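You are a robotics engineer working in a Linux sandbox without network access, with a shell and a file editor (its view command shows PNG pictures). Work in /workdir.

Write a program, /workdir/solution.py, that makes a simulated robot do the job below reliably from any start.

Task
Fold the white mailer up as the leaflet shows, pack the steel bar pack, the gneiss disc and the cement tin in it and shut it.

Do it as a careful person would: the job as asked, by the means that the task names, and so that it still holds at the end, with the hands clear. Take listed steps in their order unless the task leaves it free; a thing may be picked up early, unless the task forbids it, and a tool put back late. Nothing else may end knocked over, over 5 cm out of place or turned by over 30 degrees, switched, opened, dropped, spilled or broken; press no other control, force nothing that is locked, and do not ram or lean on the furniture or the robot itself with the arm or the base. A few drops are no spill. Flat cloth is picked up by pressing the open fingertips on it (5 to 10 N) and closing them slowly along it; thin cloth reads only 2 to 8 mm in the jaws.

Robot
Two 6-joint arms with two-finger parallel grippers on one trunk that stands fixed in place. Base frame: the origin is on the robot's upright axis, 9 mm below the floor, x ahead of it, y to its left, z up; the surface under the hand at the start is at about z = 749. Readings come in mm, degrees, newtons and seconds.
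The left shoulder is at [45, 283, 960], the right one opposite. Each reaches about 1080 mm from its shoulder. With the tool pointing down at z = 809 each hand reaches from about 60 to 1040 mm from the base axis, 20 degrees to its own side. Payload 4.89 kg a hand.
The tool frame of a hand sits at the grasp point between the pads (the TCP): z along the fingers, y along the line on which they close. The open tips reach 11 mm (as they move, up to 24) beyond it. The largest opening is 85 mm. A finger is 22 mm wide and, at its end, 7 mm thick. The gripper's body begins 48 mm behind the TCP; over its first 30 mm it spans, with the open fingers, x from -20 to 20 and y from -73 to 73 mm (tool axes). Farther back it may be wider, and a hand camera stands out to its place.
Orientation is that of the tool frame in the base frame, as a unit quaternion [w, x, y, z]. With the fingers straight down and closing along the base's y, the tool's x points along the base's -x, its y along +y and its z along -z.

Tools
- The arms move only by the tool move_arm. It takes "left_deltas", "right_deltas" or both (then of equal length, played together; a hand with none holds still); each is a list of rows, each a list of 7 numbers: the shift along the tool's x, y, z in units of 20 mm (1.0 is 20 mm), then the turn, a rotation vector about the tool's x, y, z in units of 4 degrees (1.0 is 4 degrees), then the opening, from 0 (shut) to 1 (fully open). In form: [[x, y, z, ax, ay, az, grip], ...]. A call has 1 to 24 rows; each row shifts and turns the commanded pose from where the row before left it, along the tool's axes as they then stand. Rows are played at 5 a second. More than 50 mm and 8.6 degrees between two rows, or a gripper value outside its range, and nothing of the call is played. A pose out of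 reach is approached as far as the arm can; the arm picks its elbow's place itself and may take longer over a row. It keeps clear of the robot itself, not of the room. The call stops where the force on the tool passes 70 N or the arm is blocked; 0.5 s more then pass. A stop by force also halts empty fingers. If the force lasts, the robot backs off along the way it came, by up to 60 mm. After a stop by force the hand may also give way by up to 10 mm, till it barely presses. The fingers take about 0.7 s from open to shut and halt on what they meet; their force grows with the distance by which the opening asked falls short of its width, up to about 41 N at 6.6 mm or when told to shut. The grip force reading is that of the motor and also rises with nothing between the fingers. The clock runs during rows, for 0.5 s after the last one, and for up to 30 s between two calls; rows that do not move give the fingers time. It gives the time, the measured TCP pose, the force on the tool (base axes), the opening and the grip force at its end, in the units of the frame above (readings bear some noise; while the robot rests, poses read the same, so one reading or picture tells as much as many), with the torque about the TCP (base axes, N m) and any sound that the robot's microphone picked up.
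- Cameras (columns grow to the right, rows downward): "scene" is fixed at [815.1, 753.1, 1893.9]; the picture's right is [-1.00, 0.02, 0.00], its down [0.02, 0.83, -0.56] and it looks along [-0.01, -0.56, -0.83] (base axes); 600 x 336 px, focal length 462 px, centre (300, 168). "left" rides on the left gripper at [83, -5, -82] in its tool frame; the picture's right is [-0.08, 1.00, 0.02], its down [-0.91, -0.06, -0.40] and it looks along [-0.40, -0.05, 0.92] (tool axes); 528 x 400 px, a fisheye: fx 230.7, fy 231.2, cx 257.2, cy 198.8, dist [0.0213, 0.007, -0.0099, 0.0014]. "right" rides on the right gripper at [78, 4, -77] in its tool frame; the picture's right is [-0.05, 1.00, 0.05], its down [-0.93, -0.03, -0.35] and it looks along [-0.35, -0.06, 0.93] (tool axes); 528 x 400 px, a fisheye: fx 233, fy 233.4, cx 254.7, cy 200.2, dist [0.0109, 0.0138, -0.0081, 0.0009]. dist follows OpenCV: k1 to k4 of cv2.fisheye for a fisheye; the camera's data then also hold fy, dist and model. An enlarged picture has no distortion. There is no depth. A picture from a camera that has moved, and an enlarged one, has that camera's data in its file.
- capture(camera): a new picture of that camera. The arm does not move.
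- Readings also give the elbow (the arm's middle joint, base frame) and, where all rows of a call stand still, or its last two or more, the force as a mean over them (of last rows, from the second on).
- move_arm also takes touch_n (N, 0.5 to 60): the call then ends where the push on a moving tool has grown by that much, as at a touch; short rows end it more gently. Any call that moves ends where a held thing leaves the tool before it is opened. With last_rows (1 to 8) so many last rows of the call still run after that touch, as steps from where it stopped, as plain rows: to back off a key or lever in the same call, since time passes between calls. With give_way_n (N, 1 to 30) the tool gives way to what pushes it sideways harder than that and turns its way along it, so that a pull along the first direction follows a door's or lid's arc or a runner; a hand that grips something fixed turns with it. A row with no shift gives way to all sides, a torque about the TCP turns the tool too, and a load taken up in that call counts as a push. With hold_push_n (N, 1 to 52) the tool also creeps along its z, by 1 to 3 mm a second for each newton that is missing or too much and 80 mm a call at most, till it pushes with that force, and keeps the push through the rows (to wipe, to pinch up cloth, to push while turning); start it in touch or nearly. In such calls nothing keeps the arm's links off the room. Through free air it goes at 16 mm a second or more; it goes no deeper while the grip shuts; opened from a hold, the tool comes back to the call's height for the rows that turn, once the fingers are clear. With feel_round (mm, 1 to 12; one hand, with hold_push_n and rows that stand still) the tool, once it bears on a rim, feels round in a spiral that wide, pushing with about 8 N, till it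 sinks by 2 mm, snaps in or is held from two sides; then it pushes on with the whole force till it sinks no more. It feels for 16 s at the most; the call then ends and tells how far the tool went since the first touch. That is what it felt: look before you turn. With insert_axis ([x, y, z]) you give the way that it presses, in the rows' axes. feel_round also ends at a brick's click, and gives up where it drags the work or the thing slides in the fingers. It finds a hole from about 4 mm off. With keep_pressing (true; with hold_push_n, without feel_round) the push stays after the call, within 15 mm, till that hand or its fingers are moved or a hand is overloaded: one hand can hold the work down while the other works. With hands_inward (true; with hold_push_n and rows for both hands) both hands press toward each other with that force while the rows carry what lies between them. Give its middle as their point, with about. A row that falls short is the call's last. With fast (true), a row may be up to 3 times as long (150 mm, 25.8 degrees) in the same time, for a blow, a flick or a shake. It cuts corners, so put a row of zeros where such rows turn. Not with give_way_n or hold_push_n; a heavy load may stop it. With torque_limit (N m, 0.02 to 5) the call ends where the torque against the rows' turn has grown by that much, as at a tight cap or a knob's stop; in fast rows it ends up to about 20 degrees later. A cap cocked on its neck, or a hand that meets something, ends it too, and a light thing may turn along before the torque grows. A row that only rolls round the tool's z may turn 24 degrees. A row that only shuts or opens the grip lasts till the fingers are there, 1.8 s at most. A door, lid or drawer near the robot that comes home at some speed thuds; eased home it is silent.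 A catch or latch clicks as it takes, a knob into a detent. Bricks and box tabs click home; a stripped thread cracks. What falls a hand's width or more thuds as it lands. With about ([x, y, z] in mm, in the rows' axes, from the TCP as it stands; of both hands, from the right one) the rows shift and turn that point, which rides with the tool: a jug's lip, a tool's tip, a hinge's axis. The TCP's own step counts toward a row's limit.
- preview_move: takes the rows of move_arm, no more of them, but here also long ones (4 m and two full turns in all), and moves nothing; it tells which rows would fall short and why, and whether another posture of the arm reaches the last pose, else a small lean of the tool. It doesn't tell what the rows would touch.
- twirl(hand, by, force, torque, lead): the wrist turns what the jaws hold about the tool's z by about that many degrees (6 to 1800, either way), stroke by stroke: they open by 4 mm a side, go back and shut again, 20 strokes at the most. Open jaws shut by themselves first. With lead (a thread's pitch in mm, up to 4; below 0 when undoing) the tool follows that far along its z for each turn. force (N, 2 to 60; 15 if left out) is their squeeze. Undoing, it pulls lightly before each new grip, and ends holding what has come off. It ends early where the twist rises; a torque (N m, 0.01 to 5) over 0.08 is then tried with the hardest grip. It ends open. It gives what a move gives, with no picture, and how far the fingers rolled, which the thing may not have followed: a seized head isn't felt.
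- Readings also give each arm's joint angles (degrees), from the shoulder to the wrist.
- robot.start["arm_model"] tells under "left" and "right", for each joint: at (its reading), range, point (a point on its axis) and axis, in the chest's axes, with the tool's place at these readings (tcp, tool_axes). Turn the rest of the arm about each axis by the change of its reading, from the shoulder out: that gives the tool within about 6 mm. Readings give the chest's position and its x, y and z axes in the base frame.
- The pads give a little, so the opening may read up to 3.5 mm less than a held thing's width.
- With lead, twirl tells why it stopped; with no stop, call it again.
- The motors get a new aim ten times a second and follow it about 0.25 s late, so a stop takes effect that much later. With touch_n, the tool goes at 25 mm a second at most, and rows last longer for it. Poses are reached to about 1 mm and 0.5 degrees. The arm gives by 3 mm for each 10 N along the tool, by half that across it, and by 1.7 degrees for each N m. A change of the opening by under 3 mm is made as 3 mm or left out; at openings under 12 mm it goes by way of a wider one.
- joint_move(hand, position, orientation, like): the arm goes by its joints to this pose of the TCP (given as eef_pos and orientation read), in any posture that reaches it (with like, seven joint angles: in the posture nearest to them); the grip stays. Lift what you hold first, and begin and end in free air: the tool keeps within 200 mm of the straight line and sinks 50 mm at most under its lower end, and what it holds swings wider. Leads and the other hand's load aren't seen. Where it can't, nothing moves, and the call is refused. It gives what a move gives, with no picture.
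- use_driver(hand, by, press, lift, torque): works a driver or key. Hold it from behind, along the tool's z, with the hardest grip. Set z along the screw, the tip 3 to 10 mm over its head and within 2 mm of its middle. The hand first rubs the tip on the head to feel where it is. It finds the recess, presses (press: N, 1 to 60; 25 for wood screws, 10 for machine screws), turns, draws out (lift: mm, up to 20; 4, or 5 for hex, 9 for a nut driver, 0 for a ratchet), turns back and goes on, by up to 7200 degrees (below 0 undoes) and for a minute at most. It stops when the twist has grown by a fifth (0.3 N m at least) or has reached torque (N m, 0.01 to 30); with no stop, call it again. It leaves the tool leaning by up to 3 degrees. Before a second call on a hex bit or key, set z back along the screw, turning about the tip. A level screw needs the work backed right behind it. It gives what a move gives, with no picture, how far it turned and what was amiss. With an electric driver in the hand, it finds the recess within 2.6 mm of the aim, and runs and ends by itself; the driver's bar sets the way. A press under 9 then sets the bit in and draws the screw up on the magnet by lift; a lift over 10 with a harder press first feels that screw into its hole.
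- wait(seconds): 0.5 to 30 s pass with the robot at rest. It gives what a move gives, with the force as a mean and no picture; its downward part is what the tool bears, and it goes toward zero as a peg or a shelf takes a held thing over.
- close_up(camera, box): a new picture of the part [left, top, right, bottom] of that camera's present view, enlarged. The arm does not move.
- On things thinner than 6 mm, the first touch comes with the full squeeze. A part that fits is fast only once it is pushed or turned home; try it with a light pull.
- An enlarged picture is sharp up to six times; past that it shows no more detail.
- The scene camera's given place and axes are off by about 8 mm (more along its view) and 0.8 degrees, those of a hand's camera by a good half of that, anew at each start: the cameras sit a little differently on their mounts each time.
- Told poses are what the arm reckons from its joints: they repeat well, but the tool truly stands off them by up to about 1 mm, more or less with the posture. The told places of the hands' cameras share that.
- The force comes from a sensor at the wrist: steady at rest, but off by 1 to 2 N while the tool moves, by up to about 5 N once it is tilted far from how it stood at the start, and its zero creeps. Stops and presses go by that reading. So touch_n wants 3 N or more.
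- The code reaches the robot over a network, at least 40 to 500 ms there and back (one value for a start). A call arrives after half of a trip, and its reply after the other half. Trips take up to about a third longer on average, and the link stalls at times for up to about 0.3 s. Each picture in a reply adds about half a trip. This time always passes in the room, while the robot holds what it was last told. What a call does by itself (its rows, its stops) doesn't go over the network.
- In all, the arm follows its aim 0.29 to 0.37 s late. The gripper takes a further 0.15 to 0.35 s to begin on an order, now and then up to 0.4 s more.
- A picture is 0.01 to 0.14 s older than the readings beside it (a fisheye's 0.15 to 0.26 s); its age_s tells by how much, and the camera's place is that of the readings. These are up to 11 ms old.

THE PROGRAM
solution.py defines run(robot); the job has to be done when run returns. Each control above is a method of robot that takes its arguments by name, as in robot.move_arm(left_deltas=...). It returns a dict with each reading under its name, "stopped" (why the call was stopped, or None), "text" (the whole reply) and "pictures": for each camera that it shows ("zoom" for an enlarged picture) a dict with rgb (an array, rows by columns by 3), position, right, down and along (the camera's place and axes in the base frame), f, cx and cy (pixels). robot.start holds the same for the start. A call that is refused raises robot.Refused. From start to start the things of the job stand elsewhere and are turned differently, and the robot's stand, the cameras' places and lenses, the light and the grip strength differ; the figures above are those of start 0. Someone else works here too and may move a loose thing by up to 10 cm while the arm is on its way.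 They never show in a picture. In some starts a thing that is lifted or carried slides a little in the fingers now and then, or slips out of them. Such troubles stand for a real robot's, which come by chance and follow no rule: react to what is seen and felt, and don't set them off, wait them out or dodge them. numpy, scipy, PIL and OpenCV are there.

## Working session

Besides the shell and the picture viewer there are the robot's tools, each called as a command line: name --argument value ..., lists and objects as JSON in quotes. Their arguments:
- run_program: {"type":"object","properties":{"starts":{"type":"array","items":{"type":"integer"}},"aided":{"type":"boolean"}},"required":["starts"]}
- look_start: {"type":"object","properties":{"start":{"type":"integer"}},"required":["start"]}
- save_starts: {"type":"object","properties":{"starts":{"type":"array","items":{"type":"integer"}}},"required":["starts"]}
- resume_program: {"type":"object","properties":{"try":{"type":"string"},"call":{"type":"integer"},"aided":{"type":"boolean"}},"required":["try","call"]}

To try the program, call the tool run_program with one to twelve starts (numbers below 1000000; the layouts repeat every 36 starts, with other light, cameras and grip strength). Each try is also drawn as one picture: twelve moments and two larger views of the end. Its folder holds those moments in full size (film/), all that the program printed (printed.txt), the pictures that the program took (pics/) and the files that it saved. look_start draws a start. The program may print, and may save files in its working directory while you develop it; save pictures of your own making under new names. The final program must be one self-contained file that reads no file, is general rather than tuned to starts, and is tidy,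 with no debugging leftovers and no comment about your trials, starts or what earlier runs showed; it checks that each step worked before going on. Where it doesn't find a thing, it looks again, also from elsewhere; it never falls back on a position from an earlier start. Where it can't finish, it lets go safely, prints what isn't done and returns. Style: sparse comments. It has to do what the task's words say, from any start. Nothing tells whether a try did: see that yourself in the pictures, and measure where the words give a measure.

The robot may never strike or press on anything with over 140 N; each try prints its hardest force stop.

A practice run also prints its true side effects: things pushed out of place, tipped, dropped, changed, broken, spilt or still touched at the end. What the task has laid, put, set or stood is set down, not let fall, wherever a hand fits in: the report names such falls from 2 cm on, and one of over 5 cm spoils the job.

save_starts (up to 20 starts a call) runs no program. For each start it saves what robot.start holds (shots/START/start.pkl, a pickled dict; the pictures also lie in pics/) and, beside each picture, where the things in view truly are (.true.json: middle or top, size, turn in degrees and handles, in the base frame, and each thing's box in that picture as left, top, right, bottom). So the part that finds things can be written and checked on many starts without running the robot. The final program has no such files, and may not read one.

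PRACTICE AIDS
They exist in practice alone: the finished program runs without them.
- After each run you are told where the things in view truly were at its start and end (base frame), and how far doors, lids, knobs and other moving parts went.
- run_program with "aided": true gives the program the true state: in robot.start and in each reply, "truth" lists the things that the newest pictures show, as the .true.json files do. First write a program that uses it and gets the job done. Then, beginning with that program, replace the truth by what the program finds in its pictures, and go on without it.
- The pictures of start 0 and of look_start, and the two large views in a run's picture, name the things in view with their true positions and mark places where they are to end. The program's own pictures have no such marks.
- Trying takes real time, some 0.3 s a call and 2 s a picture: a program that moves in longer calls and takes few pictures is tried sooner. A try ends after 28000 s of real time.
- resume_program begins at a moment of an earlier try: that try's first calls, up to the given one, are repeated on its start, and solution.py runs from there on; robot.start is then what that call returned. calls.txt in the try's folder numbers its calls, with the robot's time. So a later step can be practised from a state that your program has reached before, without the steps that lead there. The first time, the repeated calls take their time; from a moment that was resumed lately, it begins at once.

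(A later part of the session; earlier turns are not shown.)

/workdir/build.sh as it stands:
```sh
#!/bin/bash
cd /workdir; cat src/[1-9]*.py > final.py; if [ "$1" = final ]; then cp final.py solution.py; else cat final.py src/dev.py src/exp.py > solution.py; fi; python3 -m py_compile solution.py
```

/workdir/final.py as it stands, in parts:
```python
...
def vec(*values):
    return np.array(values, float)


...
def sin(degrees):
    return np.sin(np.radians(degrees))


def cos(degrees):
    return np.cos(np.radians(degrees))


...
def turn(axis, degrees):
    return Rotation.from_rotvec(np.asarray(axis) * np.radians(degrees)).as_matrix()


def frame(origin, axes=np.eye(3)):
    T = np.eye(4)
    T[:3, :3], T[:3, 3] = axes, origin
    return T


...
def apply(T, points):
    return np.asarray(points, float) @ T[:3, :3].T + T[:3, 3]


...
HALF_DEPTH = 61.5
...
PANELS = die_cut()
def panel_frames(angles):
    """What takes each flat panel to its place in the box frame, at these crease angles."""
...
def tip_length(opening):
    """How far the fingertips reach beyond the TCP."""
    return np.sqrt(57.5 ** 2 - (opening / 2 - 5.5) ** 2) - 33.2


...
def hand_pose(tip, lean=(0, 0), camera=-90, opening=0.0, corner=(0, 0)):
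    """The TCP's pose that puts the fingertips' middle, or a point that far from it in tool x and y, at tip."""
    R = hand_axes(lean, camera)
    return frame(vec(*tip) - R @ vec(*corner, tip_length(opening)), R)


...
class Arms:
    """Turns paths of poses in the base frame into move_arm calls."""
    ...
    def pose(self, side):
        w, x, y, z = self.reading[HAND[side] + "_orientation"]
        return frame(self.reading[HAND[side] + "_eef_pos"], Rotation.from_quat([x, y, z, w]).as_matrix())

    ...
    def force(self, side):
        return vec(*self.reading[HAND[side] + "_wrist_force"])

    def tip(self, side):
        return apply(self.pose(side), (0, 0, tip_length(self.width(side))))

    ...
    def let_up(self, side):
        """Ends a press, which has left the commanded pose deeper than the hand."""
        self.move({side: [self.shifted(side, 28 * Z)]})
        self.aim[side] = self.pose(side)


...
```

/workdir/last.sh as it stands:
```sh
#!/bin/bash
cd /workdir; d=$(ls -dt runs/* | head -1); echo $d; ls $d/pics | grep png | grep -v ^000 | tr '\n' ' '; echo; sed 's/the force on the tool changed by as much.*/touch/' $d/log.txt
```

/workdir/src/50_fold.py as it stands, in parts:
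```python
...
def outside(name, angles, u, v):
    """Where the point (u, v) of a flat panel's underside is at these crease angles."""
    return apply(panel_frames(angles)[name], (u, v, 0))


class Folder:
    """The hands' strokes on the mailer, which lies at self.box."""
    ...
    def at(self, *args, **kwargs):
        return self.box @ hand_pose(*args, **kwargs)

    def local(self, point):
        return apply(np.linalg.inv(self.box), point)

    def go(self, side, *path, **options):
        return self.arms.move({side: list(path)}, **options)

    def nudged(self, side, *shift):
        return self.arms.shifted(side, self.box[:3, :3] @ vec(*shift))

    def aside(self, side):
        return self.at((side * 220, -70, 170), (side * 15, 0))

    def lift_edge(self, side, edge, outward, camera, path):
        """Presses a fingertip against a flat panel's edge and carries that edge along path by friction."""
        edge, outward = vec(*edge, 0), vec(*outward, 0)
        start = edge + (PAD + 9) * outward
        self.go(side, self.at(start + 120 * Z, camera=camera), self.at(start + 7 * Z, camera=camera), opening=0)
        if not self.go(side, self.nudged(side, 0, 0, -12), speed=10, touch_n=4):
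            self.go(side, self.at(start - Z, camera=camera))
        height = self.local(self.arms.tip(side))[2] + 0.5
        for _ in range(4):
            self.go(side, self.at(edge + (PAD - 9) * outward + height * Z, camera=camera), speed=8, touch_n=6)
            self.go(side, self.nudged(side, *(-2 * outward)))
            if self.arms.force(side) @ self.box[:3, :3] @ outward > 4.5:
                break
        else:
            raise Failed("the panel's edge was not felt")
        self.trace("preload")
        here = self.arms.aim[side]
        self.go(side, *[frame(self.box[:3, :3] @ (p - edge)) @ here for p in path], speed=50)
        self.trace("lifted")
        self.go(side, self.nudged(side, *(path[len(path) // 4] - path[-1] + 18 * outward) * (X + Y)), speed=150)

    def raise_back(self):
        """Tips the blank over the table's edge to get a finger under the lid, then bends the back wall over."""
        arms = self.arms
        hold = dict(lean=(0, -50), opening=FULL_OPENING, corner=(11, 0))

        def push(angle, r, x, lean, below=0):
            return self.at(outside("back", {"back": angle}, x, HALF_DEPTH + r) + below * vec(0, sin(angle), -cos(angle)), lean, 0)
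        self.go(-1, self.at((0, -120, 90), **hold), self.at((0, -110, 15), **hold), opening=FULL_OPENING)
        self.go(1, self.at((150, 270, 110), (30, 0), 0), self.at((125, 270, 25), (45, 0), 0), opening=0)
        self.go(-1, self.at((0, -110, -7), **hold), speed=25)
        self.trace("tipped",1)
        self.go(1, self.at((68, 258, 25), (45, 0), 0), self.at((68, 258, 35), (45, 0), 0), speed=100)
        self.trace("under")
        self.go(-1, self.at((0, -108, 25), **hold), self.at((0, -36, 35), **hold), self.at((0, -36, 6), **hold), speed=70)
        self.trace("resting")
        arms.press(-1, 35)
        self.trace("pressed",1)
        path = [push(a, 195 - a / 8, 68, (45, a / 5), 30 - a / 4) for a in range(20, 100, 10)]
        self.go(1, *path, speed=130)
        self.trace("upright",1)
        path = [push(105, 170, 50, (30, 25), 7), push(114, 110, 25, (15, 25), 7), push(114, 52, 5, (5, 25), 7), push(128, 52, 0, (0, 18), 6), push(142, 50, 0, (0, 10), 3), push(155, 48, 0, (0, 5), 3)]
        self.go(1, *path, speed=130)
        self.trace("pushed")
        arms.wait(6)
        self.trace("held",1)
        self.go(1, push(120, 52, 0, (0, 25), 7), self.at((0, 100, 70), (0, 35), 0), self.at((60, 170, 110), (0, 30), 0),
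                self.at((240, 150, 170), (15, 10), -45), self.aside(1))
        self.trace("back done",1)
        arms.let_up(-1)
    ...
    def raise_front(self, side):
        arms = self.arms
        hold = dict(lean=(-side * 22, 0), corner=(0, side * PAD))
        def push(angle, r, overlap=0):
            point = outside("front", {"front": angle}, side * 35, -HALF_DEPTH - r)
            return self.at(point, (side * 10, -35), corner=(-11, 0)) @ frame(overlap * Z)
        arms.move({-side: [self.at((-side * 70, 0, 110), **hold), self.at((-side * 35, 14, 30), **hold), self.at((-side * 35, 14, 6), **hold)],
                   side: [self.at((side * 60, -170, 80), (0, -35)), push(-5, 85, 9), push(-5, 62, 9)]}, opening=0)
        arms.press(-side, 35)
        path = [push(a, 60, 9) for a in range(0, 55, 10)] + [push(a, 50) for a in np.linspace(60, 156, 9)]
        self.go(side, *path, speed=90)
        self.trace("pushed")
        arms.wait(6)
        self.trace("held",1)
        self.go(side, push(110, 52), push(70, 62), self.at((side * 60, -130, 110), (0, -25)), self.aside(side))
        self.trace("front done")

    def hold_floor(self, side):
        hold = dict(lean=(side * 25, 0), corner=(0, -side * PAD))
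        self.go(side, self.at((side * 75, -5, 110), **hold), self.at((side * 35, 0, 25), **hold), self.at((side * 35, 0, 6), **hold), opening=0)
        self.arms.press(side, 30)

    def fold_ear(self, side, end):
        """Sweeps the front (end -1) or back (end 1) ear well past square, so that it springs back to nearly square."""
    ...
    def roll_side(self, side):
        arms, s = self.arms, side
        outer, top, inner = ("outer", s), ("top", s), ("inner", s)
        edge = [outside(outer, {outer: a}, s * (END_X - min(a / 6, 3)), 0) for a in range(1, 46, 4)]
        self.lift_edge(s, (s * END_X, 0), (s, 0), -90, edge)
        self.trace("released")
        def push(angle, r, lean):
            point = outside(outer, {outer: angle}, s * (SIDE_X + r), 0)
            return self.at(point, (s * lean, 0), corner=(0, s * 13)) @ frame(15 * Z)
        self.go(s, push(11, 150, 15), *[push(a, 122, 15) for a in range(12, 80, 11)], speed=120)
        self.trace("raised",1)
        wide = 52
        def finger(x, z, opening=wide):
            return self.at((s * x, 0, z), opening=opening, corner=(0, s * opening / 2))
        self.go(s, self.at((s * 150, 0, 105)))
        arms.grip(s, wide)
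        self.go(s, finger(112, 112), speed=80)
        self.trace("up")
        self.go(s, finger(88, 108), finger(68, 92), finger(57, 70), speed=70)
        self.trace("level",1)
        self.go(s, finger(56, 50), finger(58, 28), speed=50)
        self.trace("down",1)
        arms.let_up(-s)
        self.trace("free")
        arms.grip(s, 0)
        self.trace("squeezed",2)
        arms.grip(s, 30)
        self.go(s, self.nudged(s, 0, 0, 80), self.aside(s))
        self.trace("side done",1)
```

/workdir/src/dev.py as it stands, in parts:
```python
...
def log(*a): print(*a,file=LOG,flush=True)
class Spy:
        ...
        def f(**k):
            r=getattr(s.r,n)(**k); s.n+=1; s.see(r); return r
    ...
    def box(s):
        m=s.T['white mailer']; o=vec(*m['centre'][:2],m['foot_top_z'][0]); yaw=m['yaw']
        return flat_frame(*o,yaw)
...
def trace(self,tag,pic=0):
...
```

resume_program --try "011_start0" --call 18 --aided true

```text
start 0: the program ran to its end; ended at 182 s after 70 calls; force stops 0; side effects: the hand isn't clear of sp box; picture: runs/015_start0/film.png
truly, at the start (base frame, mm): white mailer middle [732.0, 113.0, 751.0], turned -128.0 degrees; steel bar pack middle [1037.0, 122.0, 758.0], turned 152.0 degrees; white mailer inside top [735.0, 111.0, 752.0], turned -128.0 degrees; gneiss disc middle [630.0, -230.0, 759.0], turned 66.0 degrees; cement tin middle [521.0, -98.0, 758.0], turned 52.0 degrees; white mailer front wall middle [659.0, 170.0, 751.0], turned to 0.0 degrees (shut 90.0, open 0.0); white mailer right front ear middle [582.0, 69.0, 751.0], turned to -0.0 degrees (shut 90.0, open 0.0); white mailer right inner wall middle [607.0, -48.0, 751.0], turned to 0.0 degrees (shut 90.0, open 0.0); white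 mailer right wall top middle [628.0, -21.0, 751.0], turned to 0.0 degrees (shut 90.0, open 0.0); white mailer left front ear middle [737.0, 270.0, 751.0], turned to -0.0 degrees (shut 90.0, open 0.0); white mailer right outer wall middle [649.0, 7.0, 751.0], turned to 0.0 degrees (shut 90.0, open 0.0); white mailer right back ear middle [727.0, -43.0, 751.0], turned to 0.0 degrees (shut 90.0, open 0.0); white mailer left outer wall middle [815.0, 220.0, 751.0], turned to 0.0 degrees (shut 90.0, open 0.0); white mailer right lid wing middle [808.0, -91.0, 751.0], turned to 0.0 degrees (shut 90.0, open 0.0); white mailer left wall top middle [836.0, 248.0, 751.0], turned to 0.0 degrees (shut 90.0, open 0.0); white mailer back wall middle [806.0, 56.0, 751.0], turned to -0.0 degrees (shut 90.0, open 0.0)
truly, at the end (base frame, mm): white mailer middle [587.0, -12.0, 751.0], turned -127.0 degrees; steel bar pack middle [1037.0, 122.0, 758.0], turned 152.0 degrees; white mailer inside top [591.0, -15.0, 752.0], turned -127.0 degrees; gneiss disc middle [641.0, -480.0, 759.0], turned 65.0 degrees; cement tin middle [559.0, -480.0, 758.0], turned 52.0 degrees; white mailer front wall middle [534.0, 29.0, 781.0], turned to 79.0 degrees (shut 90.0, open 0.0); white mailer left front ear middle [615.0, 91.0, 786.0], turned to 91.1 degrees (shut 90.0, open 0.0); white mailer back wall middle [662.0, -69.0, 751.0], turned to 0.0 degrees (shut 90.0, open 0.0); white mailer left outer wall middle [669.0, 95.0, 751.0], turned to -0.0 degrees (shut 90.0, open 0.0); white mailer right front ear middle [495.0, -67.0, 786.0], turned to 91.8 degrees (shut 90.0, open 0.0); white mailer left back ear middle [737.0, 34.0, 751.0], turned to 0.4 degrees (shut 90.0, open 0.0); white mailer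 left wall top middle [690.0, 123.0, 751.0], turned to 0.1 degrees (shut 90.0, open 0.0); white mailer right outer wall middle [506.0, -120.0, 751.0], turned to 0.7 degrees (shut 90.0, open 0.0); white mailer left inner wall middle [711.0, 150.0, 751.0], turned to 0.1 degrees (shut 90.0, open 0.0); white mailer right back ear middle [583.0, -169.0, 751.0], turned to 0.6 degrees (shut 90.0, open 0.0); white mailer lid middle [734.0, -124.0, 751.0], turned to -0.0 degrees (shut 90.0, open 0.0)
truly, parts that move: white mailer front wall turns from 90 (shut) to 0 (open) degrees: 0 at the start, -4.5 to 147.4 on the way, 79 at the end; white mailer right front ear turns from 90 (shut) to 0 (open) degrees: -0 at the start, -29.3 to 160.5 on the way, 91.8 at the end; white mailer right inner wall turns from 90 (shut) to 0 (open) degrees: 0 at the start, 0 to 0.3 on the way, 0.3 at the end; white mailer right wall top turns from 90 (shut) to 0 (open) degrees: 0 at the start, 0 to 0.1 on the way, 0.1 at the end; white mailer left front ear turns from 90 (shut) to 0 (open) degrees: -0 at the start, -29.3 to 160.7 on the way, 91.1 at the end; white mailer right outer wall turns from 90 (shut) to 0 (open) degrees: 0 at the start, -0.1 to 0.8 on the way, 0.7 at the end; white mailer right back ear turns from 90 (shut) to 0 (open) degrees: 0 at the start, 0 to 0.6 on the way, 0.6 at the end; white mailer left outer wall turns from 90 (shut) to 0 (open) degrees: 0 at the start, 0 to 0.4 on the way, -0 at the end
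```

```bash
cd /workdir && ./last.sh
```

```text
runs/015_start0
026_zoom.png 031_scene.png 032_zoom.png 037_zoom.png 039_zoom.png 044_zoom.png 047_zoom.png 056_zoom.png 085_zoom.png 100_zoom.png 105_zoom.png 107_zoom.png 111_zoom.png 114_zoom.png 
  5  44.9 tipped     l[   0 -104    2] e1 w85 F[-1 -1  4] r[125 269  25] e1 w0 F[0 1 0] box [ 0 -6  0 18] fw=-4
  6  46.9 under      l[   0 -105    1] e2 w85 F[ 0 -3  2] r[ 67 257  35] e1 w0 F[0 3 1] box [ -8 -17   3  21] bw=-2 fw=-4
  7  49.7 resting    l[  0 -29  13] e1 w85 F[-1 -1  0] r[ 67 257  35] e1 w0 F[1 1 1] box [-10 -13   4   0] fw=-1 rlw=1
  9  51.5 pressed    l[  0 -29  12] e0 w86 F[ 0 -3 35] r[ 67 257  36] e1 w0 F[1 1 1] box [-10 -13   4   0] rlw=1
 11  54.6 upright    l[  0 -29  12] e0 w86 F[ 0 -3 35] r[ 68  70 187] e1 w0 F[0 2 0] box [-10 -13   4   0] 
 12  57.6 pushed     l[  0 -29  12] e0 w86 F[ 0 -2 35] r[-1 19 27] e2 w0 F[0 0 1] box [-10 -13   4   0] 
 14  64.2 held       l[  0 -29  12] e0 w86 F[ 0 -3 35] r[-1 19 27] e2 w0 F[-1  0  1] box [-10 -13   4   0] 
 16  70.8 back done  l[  0 -29  12] e0 w86 F[ 0 -3 35] r[220 -70 170] e0 w0 F[0 0 0] box [-10 -13   4   0] 
 21  82.8 pushed     l[-34 -30  25] e9 w0 F[  0 -17  17] r[27 14  3] e1 w0 F[ 5 -2 35] box [-1  2  0  0] fw=145 lfe=-20 rfe=-20
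 23  89.4 held       l[-34 -29  24] e8 w0 F[  0 -14  15] r[27 14  3] e1 w0 F[ 5 -2 35] box [-1  2  0  0] fw=147 lfe=-29 rfe=-29
 24  92.2 front done l[-219  -71  171] e2 w0 F[0 0 1] r[27 14  3] e1 w0 F[ 5 -2 35] box [-1  2  0  0] fw=86 lfe=-13 rfe=-13
 26  98.0 ear        l[-64 -39  20] e1 w0 F[-1  0  1] r[28 12  3] e1 w0 F[ 5 -2 35] box [0 0 0 0] fw=81 lfe=161 rfe=-13
 28 103.4 ear done   l[-190    0  111] e1 w0 F[0 0 0] r[28 13  3] e1 w0 F[ 6 -2 35] box [0 0 0 0] fw=80 lfe=92 rfe=-13
 30 108.6 ear        l[-64  39  20] e1 w0 F[-1 -1  0] r[28 12  3] e1 w0 F[ 5 -2 35] box [0 0 0 0] fw=80 lfe=92 rfe=-13
 32 114.2 ear done   l[-190    0  111] e1 w0 F[0 0 1] r[28 13  3] e1 w0 F[ 4 -1 35] box [0 0 0 0] fw=80 lfe=92 rfe=-13
 38 126.6 ear        l[-30   1   3] e0 w0 F[ 2 -8 30] r[ 64 -38  22] e2 w0 F[0 1 0] box [0 0 0 0] fw=79 lfe=91 rfe=160
 40 133.0 ear done   l[-30   1   3] e0 w0 F[ 2 -8 30] r[189   1 111] e1 w0 F[0 1 0] box [0 0 0 0] fw=79 lfe=91 rfe=92
 42 139.2 ear        l[-30   1   3] e0 w0 F[ 1 -6 30] r[64 39 21] e1 w0 F[ 0 -1  0] box [0 0 0 0] fw=79 lfe=91 rfe=92
 44 145.8 ear done   l[-30   1   3] e0 w0 F[ 1 -6 30] r[189   1 110] e1 w0 F[0 0 0] box [0 0 0 0] fw=79 lfe=91 rfe=92
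 45 145.8 ears       l[-30   1   3] e0 w0 F[ 1 -6 30] r[189   1 110] e1 w0 F[0 0 0] box [0 0 0 0] fw=79 lfe=91 rfe=92
 53 158.2 preload    l[-30   1   3] e0 w0 F[ 1 -5 29] r[239   1   0] e2 w0 F[ 8 -1  2] box [0 0 0 0] fw=79 lfe=91 rfe=92
 54 161.2 lifted     l[-30   1   3] e1 w0 F[ 1 -5 29] r[199   0  90] e1 w0 F[ 0  0 -1] box [0 0 0 0] fw=79 lfe=91 rfe=92
 55 162.5 released   l[-30   1   3] e1 w0 F[ 1 -5 29] r[250   0  90] e1 w0 F[-1  0  0] box [0 0 0 0] fw=79 lfe=91 rfe=92
 57 165.5 raised     l[-30   1   3] e1 w0 F[ 1 -5 29] r[139  -1 104] e1 w0 F[-1  0  0] box [0 0 0 0] fw=79 lfe=91 rfe=92
 60 169.6 up         l[-30   1   3] e1 w0 F[ 1 -5 29] r[139  -1 112] e1 w52 F[ 0 -1 -1] box [0 0 0 0] fw=79 lfe=91 rfe=92
 62 171.6 level      l[-30   1   3] e1 w0 F[ 1 -5 29] r[83 -1 71] e1 w52 F[-1  0  0] box [0 0 0 0] fw=79 lfe=91 rfe=92
 64 173.6 down       l[-30   1   3] e1 w0 F[ 1 -5 29] r[84 -2 29] e2 w52 F[-1  0  0] box [0 0 0 0] fw=79 lfe=91 rfe=92
 65 175.8 free       l[-29   0  20] e0 w0 F[0 0 0] r[84 -1 29] e1 w52 F[-1  0  0] box [0 0 0 0] fw=79 lfe=91 rfe=92
 67 177.4 squeezed   l[-29   0  20] e0 w0 F[0 0 0] r[84 -1 25] e1 w4 F[0 1 1] box [-3  1 -1  0] fw=79 lfe=91 rfe=103
[]
 70 181.4 side done  l[-28   0  20] e0 w0 F[-1  0  0] r[221 -70 170] e1 w30 F[-1  0  0] box [-6  1 -1  0] fw=79 lfe=91 rfe=92
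```

```bash
cd /workdir && cat > src/exp.py <<'EOF'
PICS=True
def run(robot):
    r=Spy(robot); a=Arms(r); f=Folder(a); f.box=r.box(); z=f.box[2,3]
    def st(t): log(t,f.local(a.tip(1)),f.box[:3,:3].T@a.force(1),[r.T['white mailer right '+n]['now'] for n in('outer wall','wall top','inner wall') if 'right '+n in r.live],a.reading['stopped'] or '')
    try:
        a.opening[1]=0
        r.capture(camera='right')
        st('start')
        f.go(1,f.nudged(1,8,0,3),rest=2); a.aim[1]=a.pose(1)
        for h,pre,v,lean in((.5,3,50,0),(.5,3,15,0),(.5,3,5,0),(.5,2,15,0),(.5,5,15,0),(-1,3,15,0),(-1,3,50,0),(0,3,15,3),(0,3,15,-3)):
            P=lambda x,z: f.at((x,0,z),(lean,0),corner=(0,7))
            f.go(1,P(240,15),P(240,h),speed=40); f.go(1,P(233-pre,h),speed=20); st(f'h{h} pre{pre} v{v} lean{lean}')
            f.go(1,P(233-pre-.5,13),speed=v); st('    up')
    except Exception: log(traceback.format_exc()); f.trace('error',2)
EOF
./build.sh; sed -n 66,73p runs/015_start0/calls.txt
```

```text
66 151.1 s move_arm
67 153.0 s move_arm
68 154.7 s move_arm
69 155.7 s move_arm
70 157.2 s move_arm
71 158.2 s move_arm
72 161.2 s move_arm
73 162.5 s move_arm
```

resume_program --try "015_start0" --call 71 --aided true

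```text
start 0: the program ran to its end; ended at 159 s after 3 calls; force stops 0; side effects: sp box is still touched; sp box right inner is still touched; picture: runs/016_start0/film.png
truly, at the start (base frame, mm): white mailer middle [732.0, 113.0, 751.0], turned -128.0 degrees; steel bar pack middle [1037.0, 122.0, 758.0], turned 152.0 degrees; white mailer inside top [735.0, 111.0, 752.0], turned -128.0 degrees; gneiss disc middle [630.0, -230.0, 759.0], turned 66.0 degrees; cement tin middle [521.0, -98.0, 758.0], turned 52.0 degrees; white mailer front wall middle [659.0, 170.0, 751.0], turned to 0.0 degrees (shut 90.0, open 0.0); white mailer right front ear middle [582.0, 69.0, 751.0], turned to -0.0 degrees (shut 90.0, open 0.0); white mailer right inner wall middle [607.0, -48.0, 751.0], turned to 0.0 degrees (shut 90.0, open 0.0); white mailer right wall top middle [628.0, -21.0, 751.0], turned to 0.0 degrees (shut 90.0, open 0.0); white mailer left front ear middle [737.0, 270.0, 751.0], turned to -0.0 degrees (shut 90.0, open 0.0); white mailer right outer wall middle [649.0, 7.0, 751.0], turned to 0.0 degrees (shut 90.0, open 0.0); white mailer right back ear middle [727.0, -43.0, 751.0], turned to 0.0 degrees (shut 90.0, open 0.0); white mailer left outer wall middle [815.0, 220.0, 751.0], turned to 0.0 degrees (shut 90.0, open 0.0); white mailer right lid wing middle [808.0, -91.0, 751.0], turned to 0.0 degrees (shut 90.0, open 0.0); white mailer left wall top middle [836.0, 248.0, 751.0], turned to 0.0 degrees (shut 90.0, open 0.0); white mailer back wall middle [806.0, 56.0, 751.0], turned to -0.0 degrees (shut 90.0, open 0.0)
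truly, at the end (base frame, mm): white mailer middle [583.0, -16.0, 751.0], turned -126.0 degrees; steel bar pack middle [1037.0, 122.0, 758.0], turned 152.0 degrees; white mailer inside top [586.0, -19.0, 752.0], turned -126.0 degrees; gneiss disc middle [641.0, -480.0, 759.0], turned 65.0 degrees; cement tin middle [559.0, -480.0, 758.0], turned 52.0 degrees; white mailer right inner wall middle [463.0, -181.0, 751.0], turned to 0.1 degrees (shut 90.0, open 0.0); white mailer right wall top middle [483.0, -154.0, 751.0], turned to 0.1 degrees (shut 90.0, open 0.0); white mailer left front ear middle [609.0, 88.0, 786.0], turned to 91.1 degrees (shut 90.0, open 0.0); white mailer front wall middle [529.0, 23.0, 781.0], turned to 79.0 degrees (shut 90.0, open 0.0); white mailer left outer wall middle [663.0, 93.0, 751.0], turned to 0.2 degrees (shut 90.0, open 0.0); white mailer back wall middle [659.0, -71.0, 751.0], turned to 0.0 degrees (shut 90.0, open 0.0); white mailer right outer wall middle [504.0, -125.0, 751.0], turned to 0.1 degrees (shut 90.0, open 0.0); white mailer left back ear middle [732.0, 33.0, 751.0], turned to 0.5 degrees (shut 90.0, open 0.0); white mailer left wall top middle [683.0, 121.0, 751.0], turned to 0.1 degrees (shut 90.0, open 0.0); white mailer right front ear middle [492.0, -73.0, 786.0], turned to 91.7 degrees (shut 90.0, open 0.0); white mailer right back ear middle [582.0, -173.0, 751.0], turned to 0.6 degrees (shut 90.0, open 0.0)
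truly, parts that move: white mailer front wall turns from 90 (shut) to 0 (open) degrees: 0 at the start, -4.5 to 147.4 on the way, 79 at the end; white mailer right front ear turns from 90 (shut) to 0 (open) degrees: -0 at the start, -29.3 to 160.5 on the way, 91.7 at the end; white mailer right inner wall turns from 90 (shut) to 0 (open) degrees: 0 at the start, 0 to 0.1 on the way, 0.1 at the end; white mailer right wall top turns from 90 (shut) to 0 (open) degrees: 0 at the start, 0 to 0.1 on the way, 0.1 at the end; white mailer left front ear turns from 90 (shut) to 0 (open) degrees: -0 at the start, -29.3 to 160.7 on the way, 91.1 at the end; white mailer right outer wall turns from 90 (shut) to 0 (open) degrees: 0 at the start, -0.1 to 0.2 on the way, 0.1 at the end; white mailer right back ear turns from 90 (shut) to 0 (open) degrees: 0 at the start, 0 to 0.6 on the way, 0.6 at the end; white mailer left outer wall turns from 90 (shut) to 0 (open) degrees: 0 at the start, 0 to 0.4 on the way, 0.2 at the end
```

```bash
cd /workdir && ./last.sh
```

```text
runs/016_start0
097_right.png 098_scene.png 099_zoom.png 
Traceback (most recent call last):
  File "solution.py", line 443, in run
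    st('start')
    ~~^^^^^^^^^
  File "solution.py", line 439, in st
    def st(t): log(t,f.local(a.tip(1)),f.box[:3,:3].T@a.force(1),[r.T['white mailer right '+n]['now'] for n in('outer wall','wall top','inner wall') if 'right '+n in r.live],a.reading['stopped'] or '')
                                                                  ~~~^^^^^^^^^^^^^^^^^^^^^^^^^
KeyError: 'white mailer right outer wall'

  3 158.2 error      l[-30   1   3] e0 w0 F[ 1 -5 29] r[239   1   0] e0 w0 F[ 8 -1  2] box [0 0 0 0] fw=79 lfe=91 rfe=92
[]
```

```bash
cd /workdir && sed -i "s/r.T\['white mailer right '+n\]/r.T['right '+n]/" src/exp.py && ./build.sh
```

```text
(no output)
```

resume_program --try "015_start0" --call 71 --aided true

```text
start 0: the program ran to its end; ended at 204 s after 29 calls; force stops 0; side effects: sp box is still touched; sp box right inner is still touched; picture: runs/017_start0/film.png
truly, at the start (base frame, mm): white mailer middle [732.0, 113.0, 751.0], turned -128.0 degrees; steel bar pack middle [1037.0, 122.0, 758.0], turned 152.0 degrees; white mailer inside top [735.0, 111.0, 752.0], turned -128.0 degrees; gneiss disc middle [630.0, -230.0, 759.0], turned 66.0 degrees; cement tin middle [521.0, -98.0, 758.0], turned 52.0 degrees; white mailer front wall middle [659.0, 170.0, 751.0], turned to 0.0 degrees (shut 90.0, open 0.0); white mailer right front ear middle [582.0, 69.0, 751.0], turned to -0.0 degrees (shut 90.0, open 0.0); white mailer right inner wall middle [607.0, -48.0, 751.0], turned to 0.0 degrees (shut 90.0, open 0.0); white mailer right wall top middle [628.0, -21.0, 751.0], turned to 0.0 degrees (shut 90.0, open 0.0); white mailer left front ear middle [737.0, 270.0, 751.0], turned to -0.0 degrees (shut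 90.0, open 0.0); white mailer right outer wall middle [649.0, 7.0, 751.0], turned to 0.0 degrees (shut 90.0, open 0.0); white mailer right back ear middle [727.0, -43.0, 751.0], turned to 0.0 degrees (shut 90.0, open 0.0); white mailer left outer wall middle [815.0, 220.0, 751.0], turned to 0.0 degrees (shut 90.0, open 0.0); white mailer right lid wing middle [808.0, -91.0, 751.0], turned to 0.0 degrees (shut 90.0, open 0.0); white mailer left wall top middle [836.0, 248.0, 751.0], turned to 0.0 degrees (shut 90.0, open 0.0); white mailer back wall middle [806.0, 56.0, 751.0], turned to -0.0 degrees (shut 90.0, open 0.0)
truly, at the end (base frame, mm): white mailer middle [584.0, -16.0, 751.0], turned -126.0 degrees; steel bar pack middle [1037.0, 122.0, 758.0], turned 152.0 degrees; white mailer inside top [587.0, -19.0, 752.0], turned -126.0 degrees; gneiss disc middle [641.0, -480.0, 759.0], turned 65.0 degrees; cement tin middle [559.0, -480.0, 758.0], turned 52.0 degrees; white mailer right inner wall middle [464.0, -181.0, 761.0], turned to 2.2 degrees (shut 90.0, open 0.0); white mailer left front ear middle [610.0, 88.0, 786.0], turned to 91.1 degrees (shut 90.0, open 0.0); white mailer right wall top middle [484.0, -153.0, 756.0], turned to 2.6 degrees (shut 90.0, open 0.0); white mailer front wall middle [529.0, 24.0, 781.0], turned to 79.0 degrees (shut 90.0, open 0.0); white mailer left outer wall middle [663.0, 93.0, 751.0], turned to 0.2 degrees (shut 90.0, open 0.0); white mailer back wall middle [659.0, -71.0, 751.0], turned to 0.0 degrees (shut 90.0, open 0.0); white mailer right outer wall middle [504.0, -125.0, 753.0], turned to 4.2 degrees (shut 90.0, open 0.0); white mailer left back ear middle [733.0, 33.0, 751.0], turned to 0.4 degrees (shut 90.0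, open 0.0); white mailer left wall top middle [684.0, 121.0, 751.0], turned to 0.1 degrees (shut 90.0, open 0.0); white mailer right front ear middle [493.0, -73.0, 786.0], turned to 91.7 degrees (shut 90.0, open 0.0); white mailer right back ear middle [583.0, -173.0, 751.0], turned to 0.6 degrees (shut 90.0, open 0.0)
truly, parts that move: white mailer front wall turns from 90 (shut) to 0 (open) degrees: 0 at the start, 0 to 79 on the way, 79 at the end; white mailer right front ear turns from 90 (shut) to 0 (open) degrees: -0 at the start, -0 to 91.7 on the way, 91.7 at the end; white mailer right inner wall turns from 90 (shut) to 0 (open) degrees: 0 at the start, 0 to 4.9 on the way, 2.2 at the end; white mailer right wall top turns from 90 (shut) to 0 (open) degrees: 0 at the start, 0 to 5.1 on the way, 2.6 at the end; white mailer left front ear turns from 90 (shut) to 0 (open) degrees: -0 at the start, -0 to 91.1 on the way, 91.1 at the end; white mailer right outer wall turns from 90 (shut) to 0 (open) degrees: 0 at the start, 0 to 4.3 on the way, 4.2 at the end; white mailer right back ear turns from 90 (shut) to 0 (open) degrees: 0 at the start, 0 to 0.6 on the way, 0.6 at the end; white mailer left outer wall turns from 90 (shut) to 0 (open) degrees: 0 at the start, 0 to 0.2 on the way, 0.2 at the end
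```

```bash
cd /workdir && ./last.sh
```

```text
runs/017_start0
098_right.png 
start [239.3   0.5   0.2] [ 7.8 -0.9  2.2] [0.1, 0.1, 0.1] 
h0.5 pre3 v50 lean0 [239.1  -0.3   0.4] [ 7.9 -0.1 -0.1] [0.0, 0.1, 0.1] 
    up [238.1  -0.4  12.9] [ 5.5 -1.3  0.2] [1.6, 4.1, 3.9] 
h0.5 pre3 v15 lean0 [239.2   0.    0.5] [ 8.3 -0.7  0.1] [0.4, 0.7, 0.8] 
    up [237.9  -0.2  13.1] [ 3.4 -1.  -0.1] [3.4, 3.4, 3.1] 
h0.5 pre3 v5 lean0 [239.4   0.1   0.5] [ 7.1  1.7 -0.1] [0.1, 0.8, 0.9] 
    up [238.5   0.   13.9] [ 3.1  1.4 -0.1] [3.9, 3.0, 2.6] 
h0.5 pre2 v15 lean0 [239.5  -0.2   1.4] [ 2.8 -0.3 -0.5] [0.1, 0.9, 1.0] 
    up [238.9   0.1  13.8] [ 1.3 -0.6 -0.7] [4.3, 2.2, 1.9] 
h0.5 pre5 v15 lean0 [239.   -0.3   0.5] [ 9.9 -1.4  1. ] [-0.0, 0.4, 0.6] 
    up [237.9  -0.1  13.5] [ 6.4  0.5 -0.5] [1.3, 5.1, 4.9] 
h-1 pre3 v15 lean0 [239.2  -0.1   0.4] [ 5.9 -1.3  2.3] [0.0, 0.7, 0.8] 
    up [238.4   0.   12.6] [ 4.  -1.3 -0.3] [3.5, 3.0, 2.7] 
h-1 pre3 v50 lean0 [239.3   0.1   0.4] [ 5.4 -1.   2.4] [0.0, 0.9, 1.0] 
    up [238.2   0.1  13.4] [ 2.9  0.8 -0.7] [4.3, 2.6, 2.3] 
h0 pre3 v15 lean3 [239.5   0.    0.7] [ 2.  -0.5  1.8] [0.0, 0.9, 1.0] 
    up [238.4  -0.1  12.7] [ 3.1  0.9 -1.1] [4.0, 2.5, 2.2] 
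h0 pre3 v15 lean-3 [239.3   0.6   0.4] [4.2 2.2 0.2] [-0.0, 0.9, 1.0] 
    up [238.8   0.7  13.5] [ 2.3  0.6 -0.8] [4.2, 2.6, 2.2] 
```

```bash
cd /workdir
cat > src/clr.py <<'EOF'
"""offline clearance checker"""
import sys; sys.path.insert(0,'/workdir')
from final import *
def boxpts(x,y,d,st=3):
    g=[np.linspace(a,b,max(2,int(abs(b-a)/st)+1)) for a,b in(x,y,d)]
    return np.stack(np.meshgrid(*g),-1).reshape(-1,3)
def parts(w):
    t=tip_length(w); P={}
    def add(n,p,z0): p=p.copy(); p[:,2]=z0-p[:,2]; P[n]=np.r_[P.get(n,np.zeros((0,3))),p]
    for s in(1,-1):
        add('pad%+d'%s,boxpts((-11,11),(s*w/2,s*(w/2+7)),(0,37),2),t)
        add('bak%+d'%s,boxpts((-7.5,7.5),(s*(w/2+7),s*(w/2+13)),(6,45),2),t)
        d0=24-t
        for d in np.arange(40+d0,103,3):
            y=np.interp(d,(40+d0,50+d0,87,103),(w/2+15,w/2+31,62+w*.03,50+w*.2))
            add('link%+d'%s,boxpts((-20,20),(s*(0 if d>72 else w/2*(72-d)/(32-d0)),s*y),(d,d)),24)
    a=np.linspace(0,360,60)
    for d in np.arange(105,320,5): add('body',np.c_[42*cos(a),42*sin(a),0*a+d],24)
    add('conn',boxpts((-55,-40),(-12,12),(105,145)),24)
    add('cam',boxpts((62,102),(-20,20),(88,128)),24); add('cam',boxpts((40,70),(-10,10),(120,160)),24)
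    return P
def dist(poly,q):
    poly=np.array(poly,float); a=poly; e=np.roll(poly,-1,0)-a
    r=q[:,None,:2]-a; t=np.clip((r*e).sum(-1)/(e*e).sum(-1),0,1); d=np.linalg.norm(r-t[...,None]*e,axis=-1).min(1)
    cr=((a[:,1]>q[:,None,1])!=(a[:,1]+e[:,1]>q[:,None,1]))&(q[:,None,0]<a[:,0]+e[:,0]*(q[:,None,1]-a[:,1])/(e[:,1]+1e-12))
    d=np.where(cr.sum(1)%2==1,-d,d); h=abs(q[:,2]-1.5)-1.5
    return np.where((d<0)&(h<0),d,np.hypot(np.maximum(d,0),np.maximum(h,0)))
def clear(T,w=0,angles={},tilt=None,lim=12):
    """parts nearer than lim to panels; negative = how far inside the outline it pierces"""
    F=panel_frames(angles); out=[]
    for n,p in parts(w).items():
        p=apply(T,p)
        if p[:,2].min()<lim/2 and not n.startswith(('pad','bak')): out.append('%s/table %.0f'%(n,p[:,2].min()))
        for k,(_,_,_,poly) in PANELS.items():
            M=F[k] if tilt is None else tilt@F[k]
            q=apply(np.linalg.inv(M),p); q=q[abs(q[:,2]-1.5)<lim+2]
            if len(q):
                d=dist(poly,q).min()
                if d<lim: out.append('%s/%s %.0f'%(n,k if isinstance(k,str) else k[0]+'%+d'%k[1],d))
    return ', '.join(out)
def between(A,wa,B,wb):
    from scipy.spatial import cKDTree
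    return min((cKDTree(apply(A,p)).query(apply(B,q)[::3])[0].min().round(),n,m) for n,p in parts(wa).items() for m,q in parts(wb).items())
def seesaw(a,edge=-80):
    R=turn(X,a); p=vec(0,edge,0); return frame(p-R@p,R)
EOF
python3 - <<'EOF'
import sys; sys.path.insert(0,'/workdir/src')
from clr import *
for tip,lean,cam in(((68,258,25),(45,0),0),((66,262,12),(45,10),-45),((66,262,12),(45,10),-60),((66,262,12),(48,8),-90),((66,265,20),(42,20),0),((66,265,20),(42,20),25)):
    print(tip,lean,cam)
    for a in(10,14,18,22,28): print('  ',a,clear(hand_pose(tip,lean,cam),tilt=seesaw(a)))
EOF
```

```text
(68, 258, 25) (45, 0) 0
   10 pad+1/lid 12, pad+1/flap -0, bak+1/lid 6, bak+1/flap 2, bak+1/wing+1 11, link+1/lid 2, link+1/flap 0, link+1/wing+1 -4, pad-1/flap 1, bak-1/flap 5, link-1/flap -2
   14 link+1/lid 0, link+1/flap 5, link+1/wing+1 -12, link-1/flap 9
   18 link+1/wing+1 -15, body/wing+1 11
   22 link+1/wing+1 5
   28 
(66, 262, 12) (45, 10) -45
   10 bak+1/flap 7, link+1/lid 3, link+1/flap -9, link+1/wing+1 4, link-1/flap 11, cam/wing+1 10
   14 link+1/lid 6, link+1/flap -7, link+1/wing+1 3
   18 link+1/lid 10, link+1/flap 0, link+1/wing+1 5
   22 
   28 
(66, 262, 12) (45, 10) -60
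   10 bak+1/flap 8, link+1/lid 2, link+1/flap -9, link+1/wing+1 7, cam/wing+1 10
   14 link+1/lid 3, link+1/flap -7, link+1/wing+1 8, cam/wing+1 -2
   18 link+1/lid 7, link+1/flap -3, link+1/wing+1 11
   22 
   28 
(66, 262, 12) (48, 8) -90
   10 bak+1/flap 9, link+1/lid 9, link+1/flap -3, cam/wing+1 9
   14 link+1/flap -1, cam/wing+1 -5
   18 link+1/flap 2, cam/wing+1 -18
   22 cam/wing+1 -15
   28 
(66, 265, 20) (42, 20) 0
   10 pad+1/flap 7, bak+1/flap 4, link+1/flap -8, pad-1/flap 10, link-1/flap -3
   14 link+1/flap 5
   18 
   22 
   28 
(66, 265, 20) (42, 20) 25
   10 pad+1/flap 8, bak+1/flap 9, link+1/flap -7, pad-1/flap 9, bak-1/flap 8, link-1/flap -7
   14 
   18 
   22 
   28 
```

```bash
cd /workdir && python3 - <<'EOF'
p='src/50_fold.py'; s=open(p).read()
s=s.replace('''        self.go(side, *[frame(self.box[:3, :3] @ (p - edge)) @ here for p in path], speed=50)
''','''        poses = [frame(self.box[:3, :3] @ (p - edge)) @ here for p in path]
        self.go(side, poses[0], speed=12)
        self.trace("started")
        self.go(side, *poses[1:], speed=50)
''')
s=s.replace("for a in range(1, 46, 4)]","for a in range(6, 47, 4)]")
s=s.replace('''lean, below=0):
            return self.at(outside("back", {"back": angle}, x, HALF_DEPTH + r) + below * vec(0, sin(angle), -cos(angle)), lean, 0)''','''lean, below=0):
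            return self.at(outside("back", {"back": angle}, x, HALF_DEPTH + r) + below * vec(0, sin(angle), -cos(angle)), lean, np.interp(angle, (20, 80), (25, 0)))''')
s=s.replace("self.at((150, 270, 110), (30, 0), 0), self.at((125, 270, 25), (45, 0), 0)","self.at((140, 280, 110), (30, 10), 10), self.at((110, 285, 24), (42, 20), 25)")
s=s.replace("self.at((68, 258, 25), (45, 0), 0), self.at((68, 258, 35), (45, 0), 0)","self.at((68, 264, 24), (42, 20), 25)")
s=s.replace("68, (45, a / 5), 30 - a / 4)","68, (42, 20), 30 - a / 4)").replace("push(a, 195 - a / 8","push(a, 203 - a / 6")
s=s.replace("push(155, 48, 0, (0, 5), 3)","push(152, 48, 0, (0, 5), 3)").replace("np.linspace(60, 156, 9)","np.linspace(60, 152, 9)")
open(p,'w').write(s)
EOF
cat > src/exp.py <<'EOF'
PICS=True
def run(robot):
    r=Spy(robot); a=Arms(r); f=Folder(a); f.box=r.box(); z=f.box[2,3]
    try:
        f.raise_back(); f.box=r.box()
        f.raise_front(-1); f.box=r.box()
        for s in(-1,1):
            if s==1: a.let_up(1); f.go(1,f.nudged(1,20,0,80),f.aside(1)); f.box=r.box(); f.hold_floor(-1)
            f.fold_ear(s,-1); f.fold_ear(s,1); f.box=r.box()
        f.trace('ears',1)
        r.capture(camera='right')
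        f.roll_side(1)
    except Exception: log(traceback.format_exc()); f.trace('error',2)
EOF
./build.sh
```

```text
(no output)
```

resume_program --try "011_start0" --call 18 --aided true

```text
start 0: the program ran to its end; ended at 184 s after 74 calls; force stops 0; side effects: the hand isn't clear of sp box; picture: runs/018_start0/film.png
truly, at the start (base frame, mm): white mailer middle [732.0, 113.0, 751.0], turned -128.0 degrees; steel bar pack middle [1037.0, 122.0, 758.0], turned 152.0 degrees; white mailer inside top [735.0, 111.0, 752.0], turned -128.0 degrees; gneiss disc middle [630.0, -230.0, 759.0], turned 66.0 degrees; cement tin middle [521.0, -98.0, 758.0], turned 52.0 degrees; white mailer front wall middle [659.0, 170.0, 751.0], turned to 0.0 degrees (shut 90.0, open 0.0); white mailer right front ear middle [582.0, 69.0, 751.0], turned to -0.0 degrees (shut 90.0, open 0.0); white mailer right inner wall middle [607.0, -48.0, 751.0], turned to 0.0 degrees (shut 90.0, open 0.0); white mailer right wall top middle [628.0, -21.0, 751.0], turned to 0.0 degrees (shut 90.0, open 0.0); white mailer left front ear middle [737.0, 270.0, 751.0], turned to -0.0 degrees (shut 90.0, open 0.0); white mailer right outer wall middle [649.0, 7.0, 751.0], turned to 0.0 degrees (shut 90.0, open 0.0); white mailer right back ear middle [727.0, -43.0, 751.0], turned to 0.0 degrees (shut 90.0, open 0.0); white mailer left outer wall middle [815.0, 220.0, 751.0], turned to 0.0 degrees (shut 90.0, open 0.0); white mailer right lid wing middle [808.0, -91.0, 751.0], turned to 0.0 degrees (shut 90.0, open 0.0); white mailer left wall top middle [836.0, 248.0, 751.0], turned to 0.0 degrees (shut 90.0, open 0.0); white mailer back wall middle [806.0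, 56.0, 751.0], turned to -0.0 degrees (shut 90.0, open 0.0)
truly, at the end (base frame, mm): white mailer middle [590.0, -25.0, 751.0], turned -130.0 degrees; steel bar pack middle [1037.0, 122.0, 758.0], turned 152.0 degrees; white mailer inside top [593.0, -28.0, 752.0], turned -130.0 degrees; gneiss disc middle [641.0, -480.0, 759.0], turned 65.0 degrees; cement tin middle [559.0, -480.0, 758.0], turned 52.0 degrees; white mailer left front ear middle [622.0, 77.0, 786.0], turned to 90.9 degrees (shut 90.0, open 0.0); white mailer front wall middle [538.0, 18.0, 781.0], turned to 78.0 degrees (shut 90.0, open 0.0); white mailer left back ear middle [688.0, 23.0, 788.0], turned to 90.2 degrees (shut 90.0, open 0.0); white mailer back wall middle [645.0, -71.0, 781.0], turned to 72.1 degrees (shut 90.0, open 0.0); white mailer left outer wall middle [676.0, 79.0, 751.0], turned to -0.0 degrees (shut 90.0, open 0.0); white mailer lid middle [666.0, -89.0, 868.0], turned to -0.0 degrees (shut 90.0, open 0.0); white mailer right front ear middle [495.0, -75.0, 786.0], turned to 91.6 degrees (shut 90.0, open 0.0); white mailer left wall top middle [698.0, 105.0, 751.0], turned to 0.0 degrees (shut 90.0, open 0.0); white mailer right back ear middle [560.0, -131.0, 788.0], turned to 89.5 degrees (shut 90.0, open 0.0); white mailer left lid wing middle [740.0, 0.0, 869.0], turned to 0.0 degrees (shut 90.0, open 0.0); white mailer left inner wall middle [720.0, 132.0, 751.0], turned to -0.0 degrees (shut 90.0, open 0.0)
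truly, parts that move: white mailer front wall turns from 90 (shut) to 0 (open) degrees: 0 at the start, -4 to 145.5 on the way, 78 at the end; white mailer right front ear turns from 90 (shut) to 0 (open) degrees: -0 at the start, -25.2 to 160.2 on the way, 91.6 at the end; white mailer right inner wall turns from 90 (shut) to 0 (open) degrees: 0 at the start, 0 to 4.7 on the way, 0.5 at the end; white mailer right wall top turns from 90 (shut) to 0 (open) degrees: 0 at the start, 0 to 4.9 on the way, 0.3 at the end; white mailer left front ear turns from 90 (shut) to 0 (open) degrees: -0 at the start, -25.2 to 159.9 on the way, 90.9 at the end; white mailer right outer wall turns from 90 (shut) to 0 (open) degrees: 0 at the start, 0 to 0.9 on the way, 0.6 at the end; white mailer right back ear turns from 90 (shut) to 0 (open) degrees: 0 at the start, -16.1 to 156.5 on the way, 89.5 at the end; white mailer left outer wall turns from 90 (shut) to 0 (open) degrees: 0 at the start, 0 to 0.2 on the way, -0 at the end
```

```bash
cd /workdir && ./last.sh
```

```text
runs/018_start0
026_zoom.png 031_scene.png 032_zoom.png 037_zoom.png 039_zoom.png 044_zoom.png 047_zoom.png 056_zoom.png 085_zoom.png 086_right.png 104_zoom.png 110_zoom.png 112_zoom.png 115_zoom.png 119_zoom.png 
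  5  45.7 tipped     l[   0 -104    3] e1 w85 F[ 0 -1  4] r[109 284  24] e1 w0 F[1 1 0] box [ 0 -6  0 19] fw=-4
  6  47.4 under      l[   0 -104    2] e1 w85 F[ 0 -1  4] r[ 66 263  24] e2 w0 F[1 2 0] box [-1 -7  0 19] fw=-4
  7  50.3 resting    l[  0 -29  15] e0 w85 F[ 0 -2  3] r[ 67 263  24] e2 w0 F[ 1  2 -1] box [-2 -3  1  4] bw=5 fw=2 l=4
  9  52.1 pressed    l[  0 -29  12] e0 w86 F[-1 -1 35] r[ 67 263  24] e2 w0 F[ 1  2 -1] box [-3 -3  1  0] bw=9 fw=1 l=7
 11  56.2 upright    l[  0 -29  12] e0 w86 F[-1 -2 35] r[ 68  71 190] e1 w0 F[1 3 1] box [-3 -3  1  0] bw=83 fw=1 l=10 tf=1
 12  59.2 pushed     l[  0 -29  12] e0 w86 F[-1 -1 34] r[-1 24 33] e6 w0 F[ 3  8 11] box [-3 -3  1  0] bw=141 fw=1 lbe=-11 l=-4 rbe=-11 tf=1
 14  65.8 held       l[  0 -29  12] e0 w86 F[-1 -2 34] r[-1 24 32] e5 w0 F[ 2  7 10] box [-3 -3  1  0] bw=142 fw=1 lbe=-16 l=-6 rbe=-16 tf=1
 16  71.4 back done  l[  0 -29  12] e0 w86 F[-1 -2 35] r[220 -70 170] e0 w0 F[0 0 0] box [-3 -3  1  0] bw=81 fw=1 lbe=-4 rbe=-4
 21  83.0 pushed     l[-34 -31  26] e7 w0 F[ -1 -17  11] r[28 14  3] e1 w0 F[ 8  0 34] box [-1  1  0  0] bw=80 fw=143 lbe=-4 lfe=-16 rbe=-4 rfe=-16
 23  89.6 held       l[-34 -30  24] e6 w0 F[ -1 -12   9] r[27 13  3] e1 w0 F[ 7  1 34] box [-1  1  0  0] bw=80 fw=146 lbe=-4 lfe=-25 rbe=-4 rfe=-25
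 24  92.5 front done l[-219  -70  171] e2 w0 F[0 0 0] r[27 14  3] e1 w0 F[ 9 -2 35] box [-1  1  0  0] bw=80 fw=85 lbe=-4 rbe=-4 rfe=-10
 26  98.3 ear        l[-64 -38  21] e1 w0 F[-1  0  1] r[28 13  3] e1 w0 F[ 9 -1 35] box [0 0 0 0] bw=80 fw=80 lbe=-4 lfe=160 rbe=-4 rfe=-10
 28 103.7 ear done   l[-190    0  111] e1 w0 F[0 0 0] r[28 13  3] e1 w0 F[ 9 -1 35] box [0 0 0 0] bw=80 fw=79 lbe=-4 rbe=-4 rfe=-10
 30 109.0 ear        l[-64  40  21] e1 w0 F[-1 -1  1] r[28 13  3] e1 w0 F[ 7  0 35] box [0 0 0 0] bw=73 fw=79 lbe=158 lfe=92 rbe=-4 rfe=-10
 32 114.6 ear done   l[-190    0  111] e2 w0 F[0 0 0] r[28 13  3] e1 w0 F[ 5 -1 34] box [0 0 0 0] bw=73 fw=79 lbe=90 rbe=-4 rfe=-10
 38 128.7 ear        l[-29   1   3] e0 w0 F[ 2 -6 29] r[ 64 -38  22] e2 w0 F[0 1 1] box [0 0 0 0] bw=73 fw=78 lbe=90 lfe=91 rbe=-4 rfe=160
 40 134.1 ear done   l[-29   1   3] e0 w0 F[ 1 -7 30] r[190   0 111] e1 w0 F[-1  1  0] box [0 0 0 0] bw=73 fw=78 lbe=90 lfe=91 rfe=92
 42 139.3 ear        l[-29   2   3] e0 w0 F[ 2 -6 31] r[65 39 21] e1 w0 F[ 0 -1  0] box [0 0 0 0] bw=72 fw=78 lbe=90 lfe=91 rbe=156 rfe=92
 44 145.0 ear done   l[-29   2   3] e0 w0 F[ 1 -6 31] r[190   0 112] e2 w0 F[-1  1  0] box [0 0 0 0] bw=72 fw=78 lbe=90 lfe=91 rbe=89
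 45 145.0 ears       l[-29   2   3] e0 w0 F[ 1 -6 31] r[190   0 112] e2 w0 F[-1  1  0] box [0 0 0 0] bw=72 fw=78 lbe=90 lfe=91 rbe=89
 56 158.8 preload    l[-29   2   3] e0 w0 F[ 1 -5 31] r[239   0   0] e2 w0 F[7 1 2] box [0 0 0 0] bw=72 fw=78 lbe=90 lfe=91 rfe=92
 57 160.9 started    l[-30   2   3] e1 w0 F[ 1 -6 31] r[238   0  13] e2 w0 F[6 2 0] box [0 0 0 0] bw=72 fw=78 lbe=90 lfe=91 rfe=92 riw=5 rwt=5
 58 163.5 lifted     l[-30   2   3] e1 w0 F[ 2 -6 31] r[197   0  92] e0 w0 F[ 0 -1 -1] box [-1  1  0  0] bw=72 fw=78 lbe=90 lfe=91 rbe=89
 59 164.7 released   l[-30   2   3] e1 w0 F[ 1 -6 31] r[250   0  91] e1 w0 F[-1  0  0] box [-1  1  0  0] bw=72 fw=78 lbe=90 lfe=91 rbe=89 rfe=92
 61 167.8 raised     l[-30   2   3] e1 w0 F[ 1 -5 31] r[139   0 103] e0 w0 F[0 1 0] box [-1  1  0  0] bw=72 fw=78 lbe=90 lfe=91 rbe=89 rfe=92
 64 171.9 up         l[-30   2   3] e1 w0 F[ 1 -5 30] r[139   0 112] e1 w52 F[0 0 0] box [-1  1  0  0] bw=72 fw=78 lbe=90 lfe=91 rbe=89 rfe=92
 66 174.0 level      l[-30   2   3] e1 w0 F[ 1 -5 31] r[83  0 71] e1 w52 F[0 0 0] box [-1  1  0  0] bw=72 fw=78 lbe=90 lfe=91 rbe=89 rfe=92
 68 176.0 down       l[-30   2   3] e1 w0 F[ 1 -5 30] r[84  0 29] e1 w52 F[0 0 0] box [-1  1  0  0] bw=72 fw=78 lbe=90 lfe=91 rbe=89 rfe=92
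 69 177.1 free       l[-29   1  19] e0 w0 F[0 0 0] r[84  1 29] e1 w52 F[0 0 0] box [-1  1  0  0] bw=72 fw=78 lbe=90 lfe=91 rbe=89 rfe=92
 71 179.2 squeezed   l[-29   1  19] e0 w0 F[0 0 0] r[84  1 25] e1 w3 F[0 0 0] box [-5  1 -1  0] bw=72 fw=78 lbe=90 lfe=91 rbe=101 rfe=101
[]
 74 184.1 side done  l[-29   1  19] e0 w0 F[0 0 0] r[221 -70 170] e1 w30 F[-1  0  1] box [-5  1 -1  0] bw=72 fw=78 lbe=90 lfe=91 rbe=90 rfe=92
```

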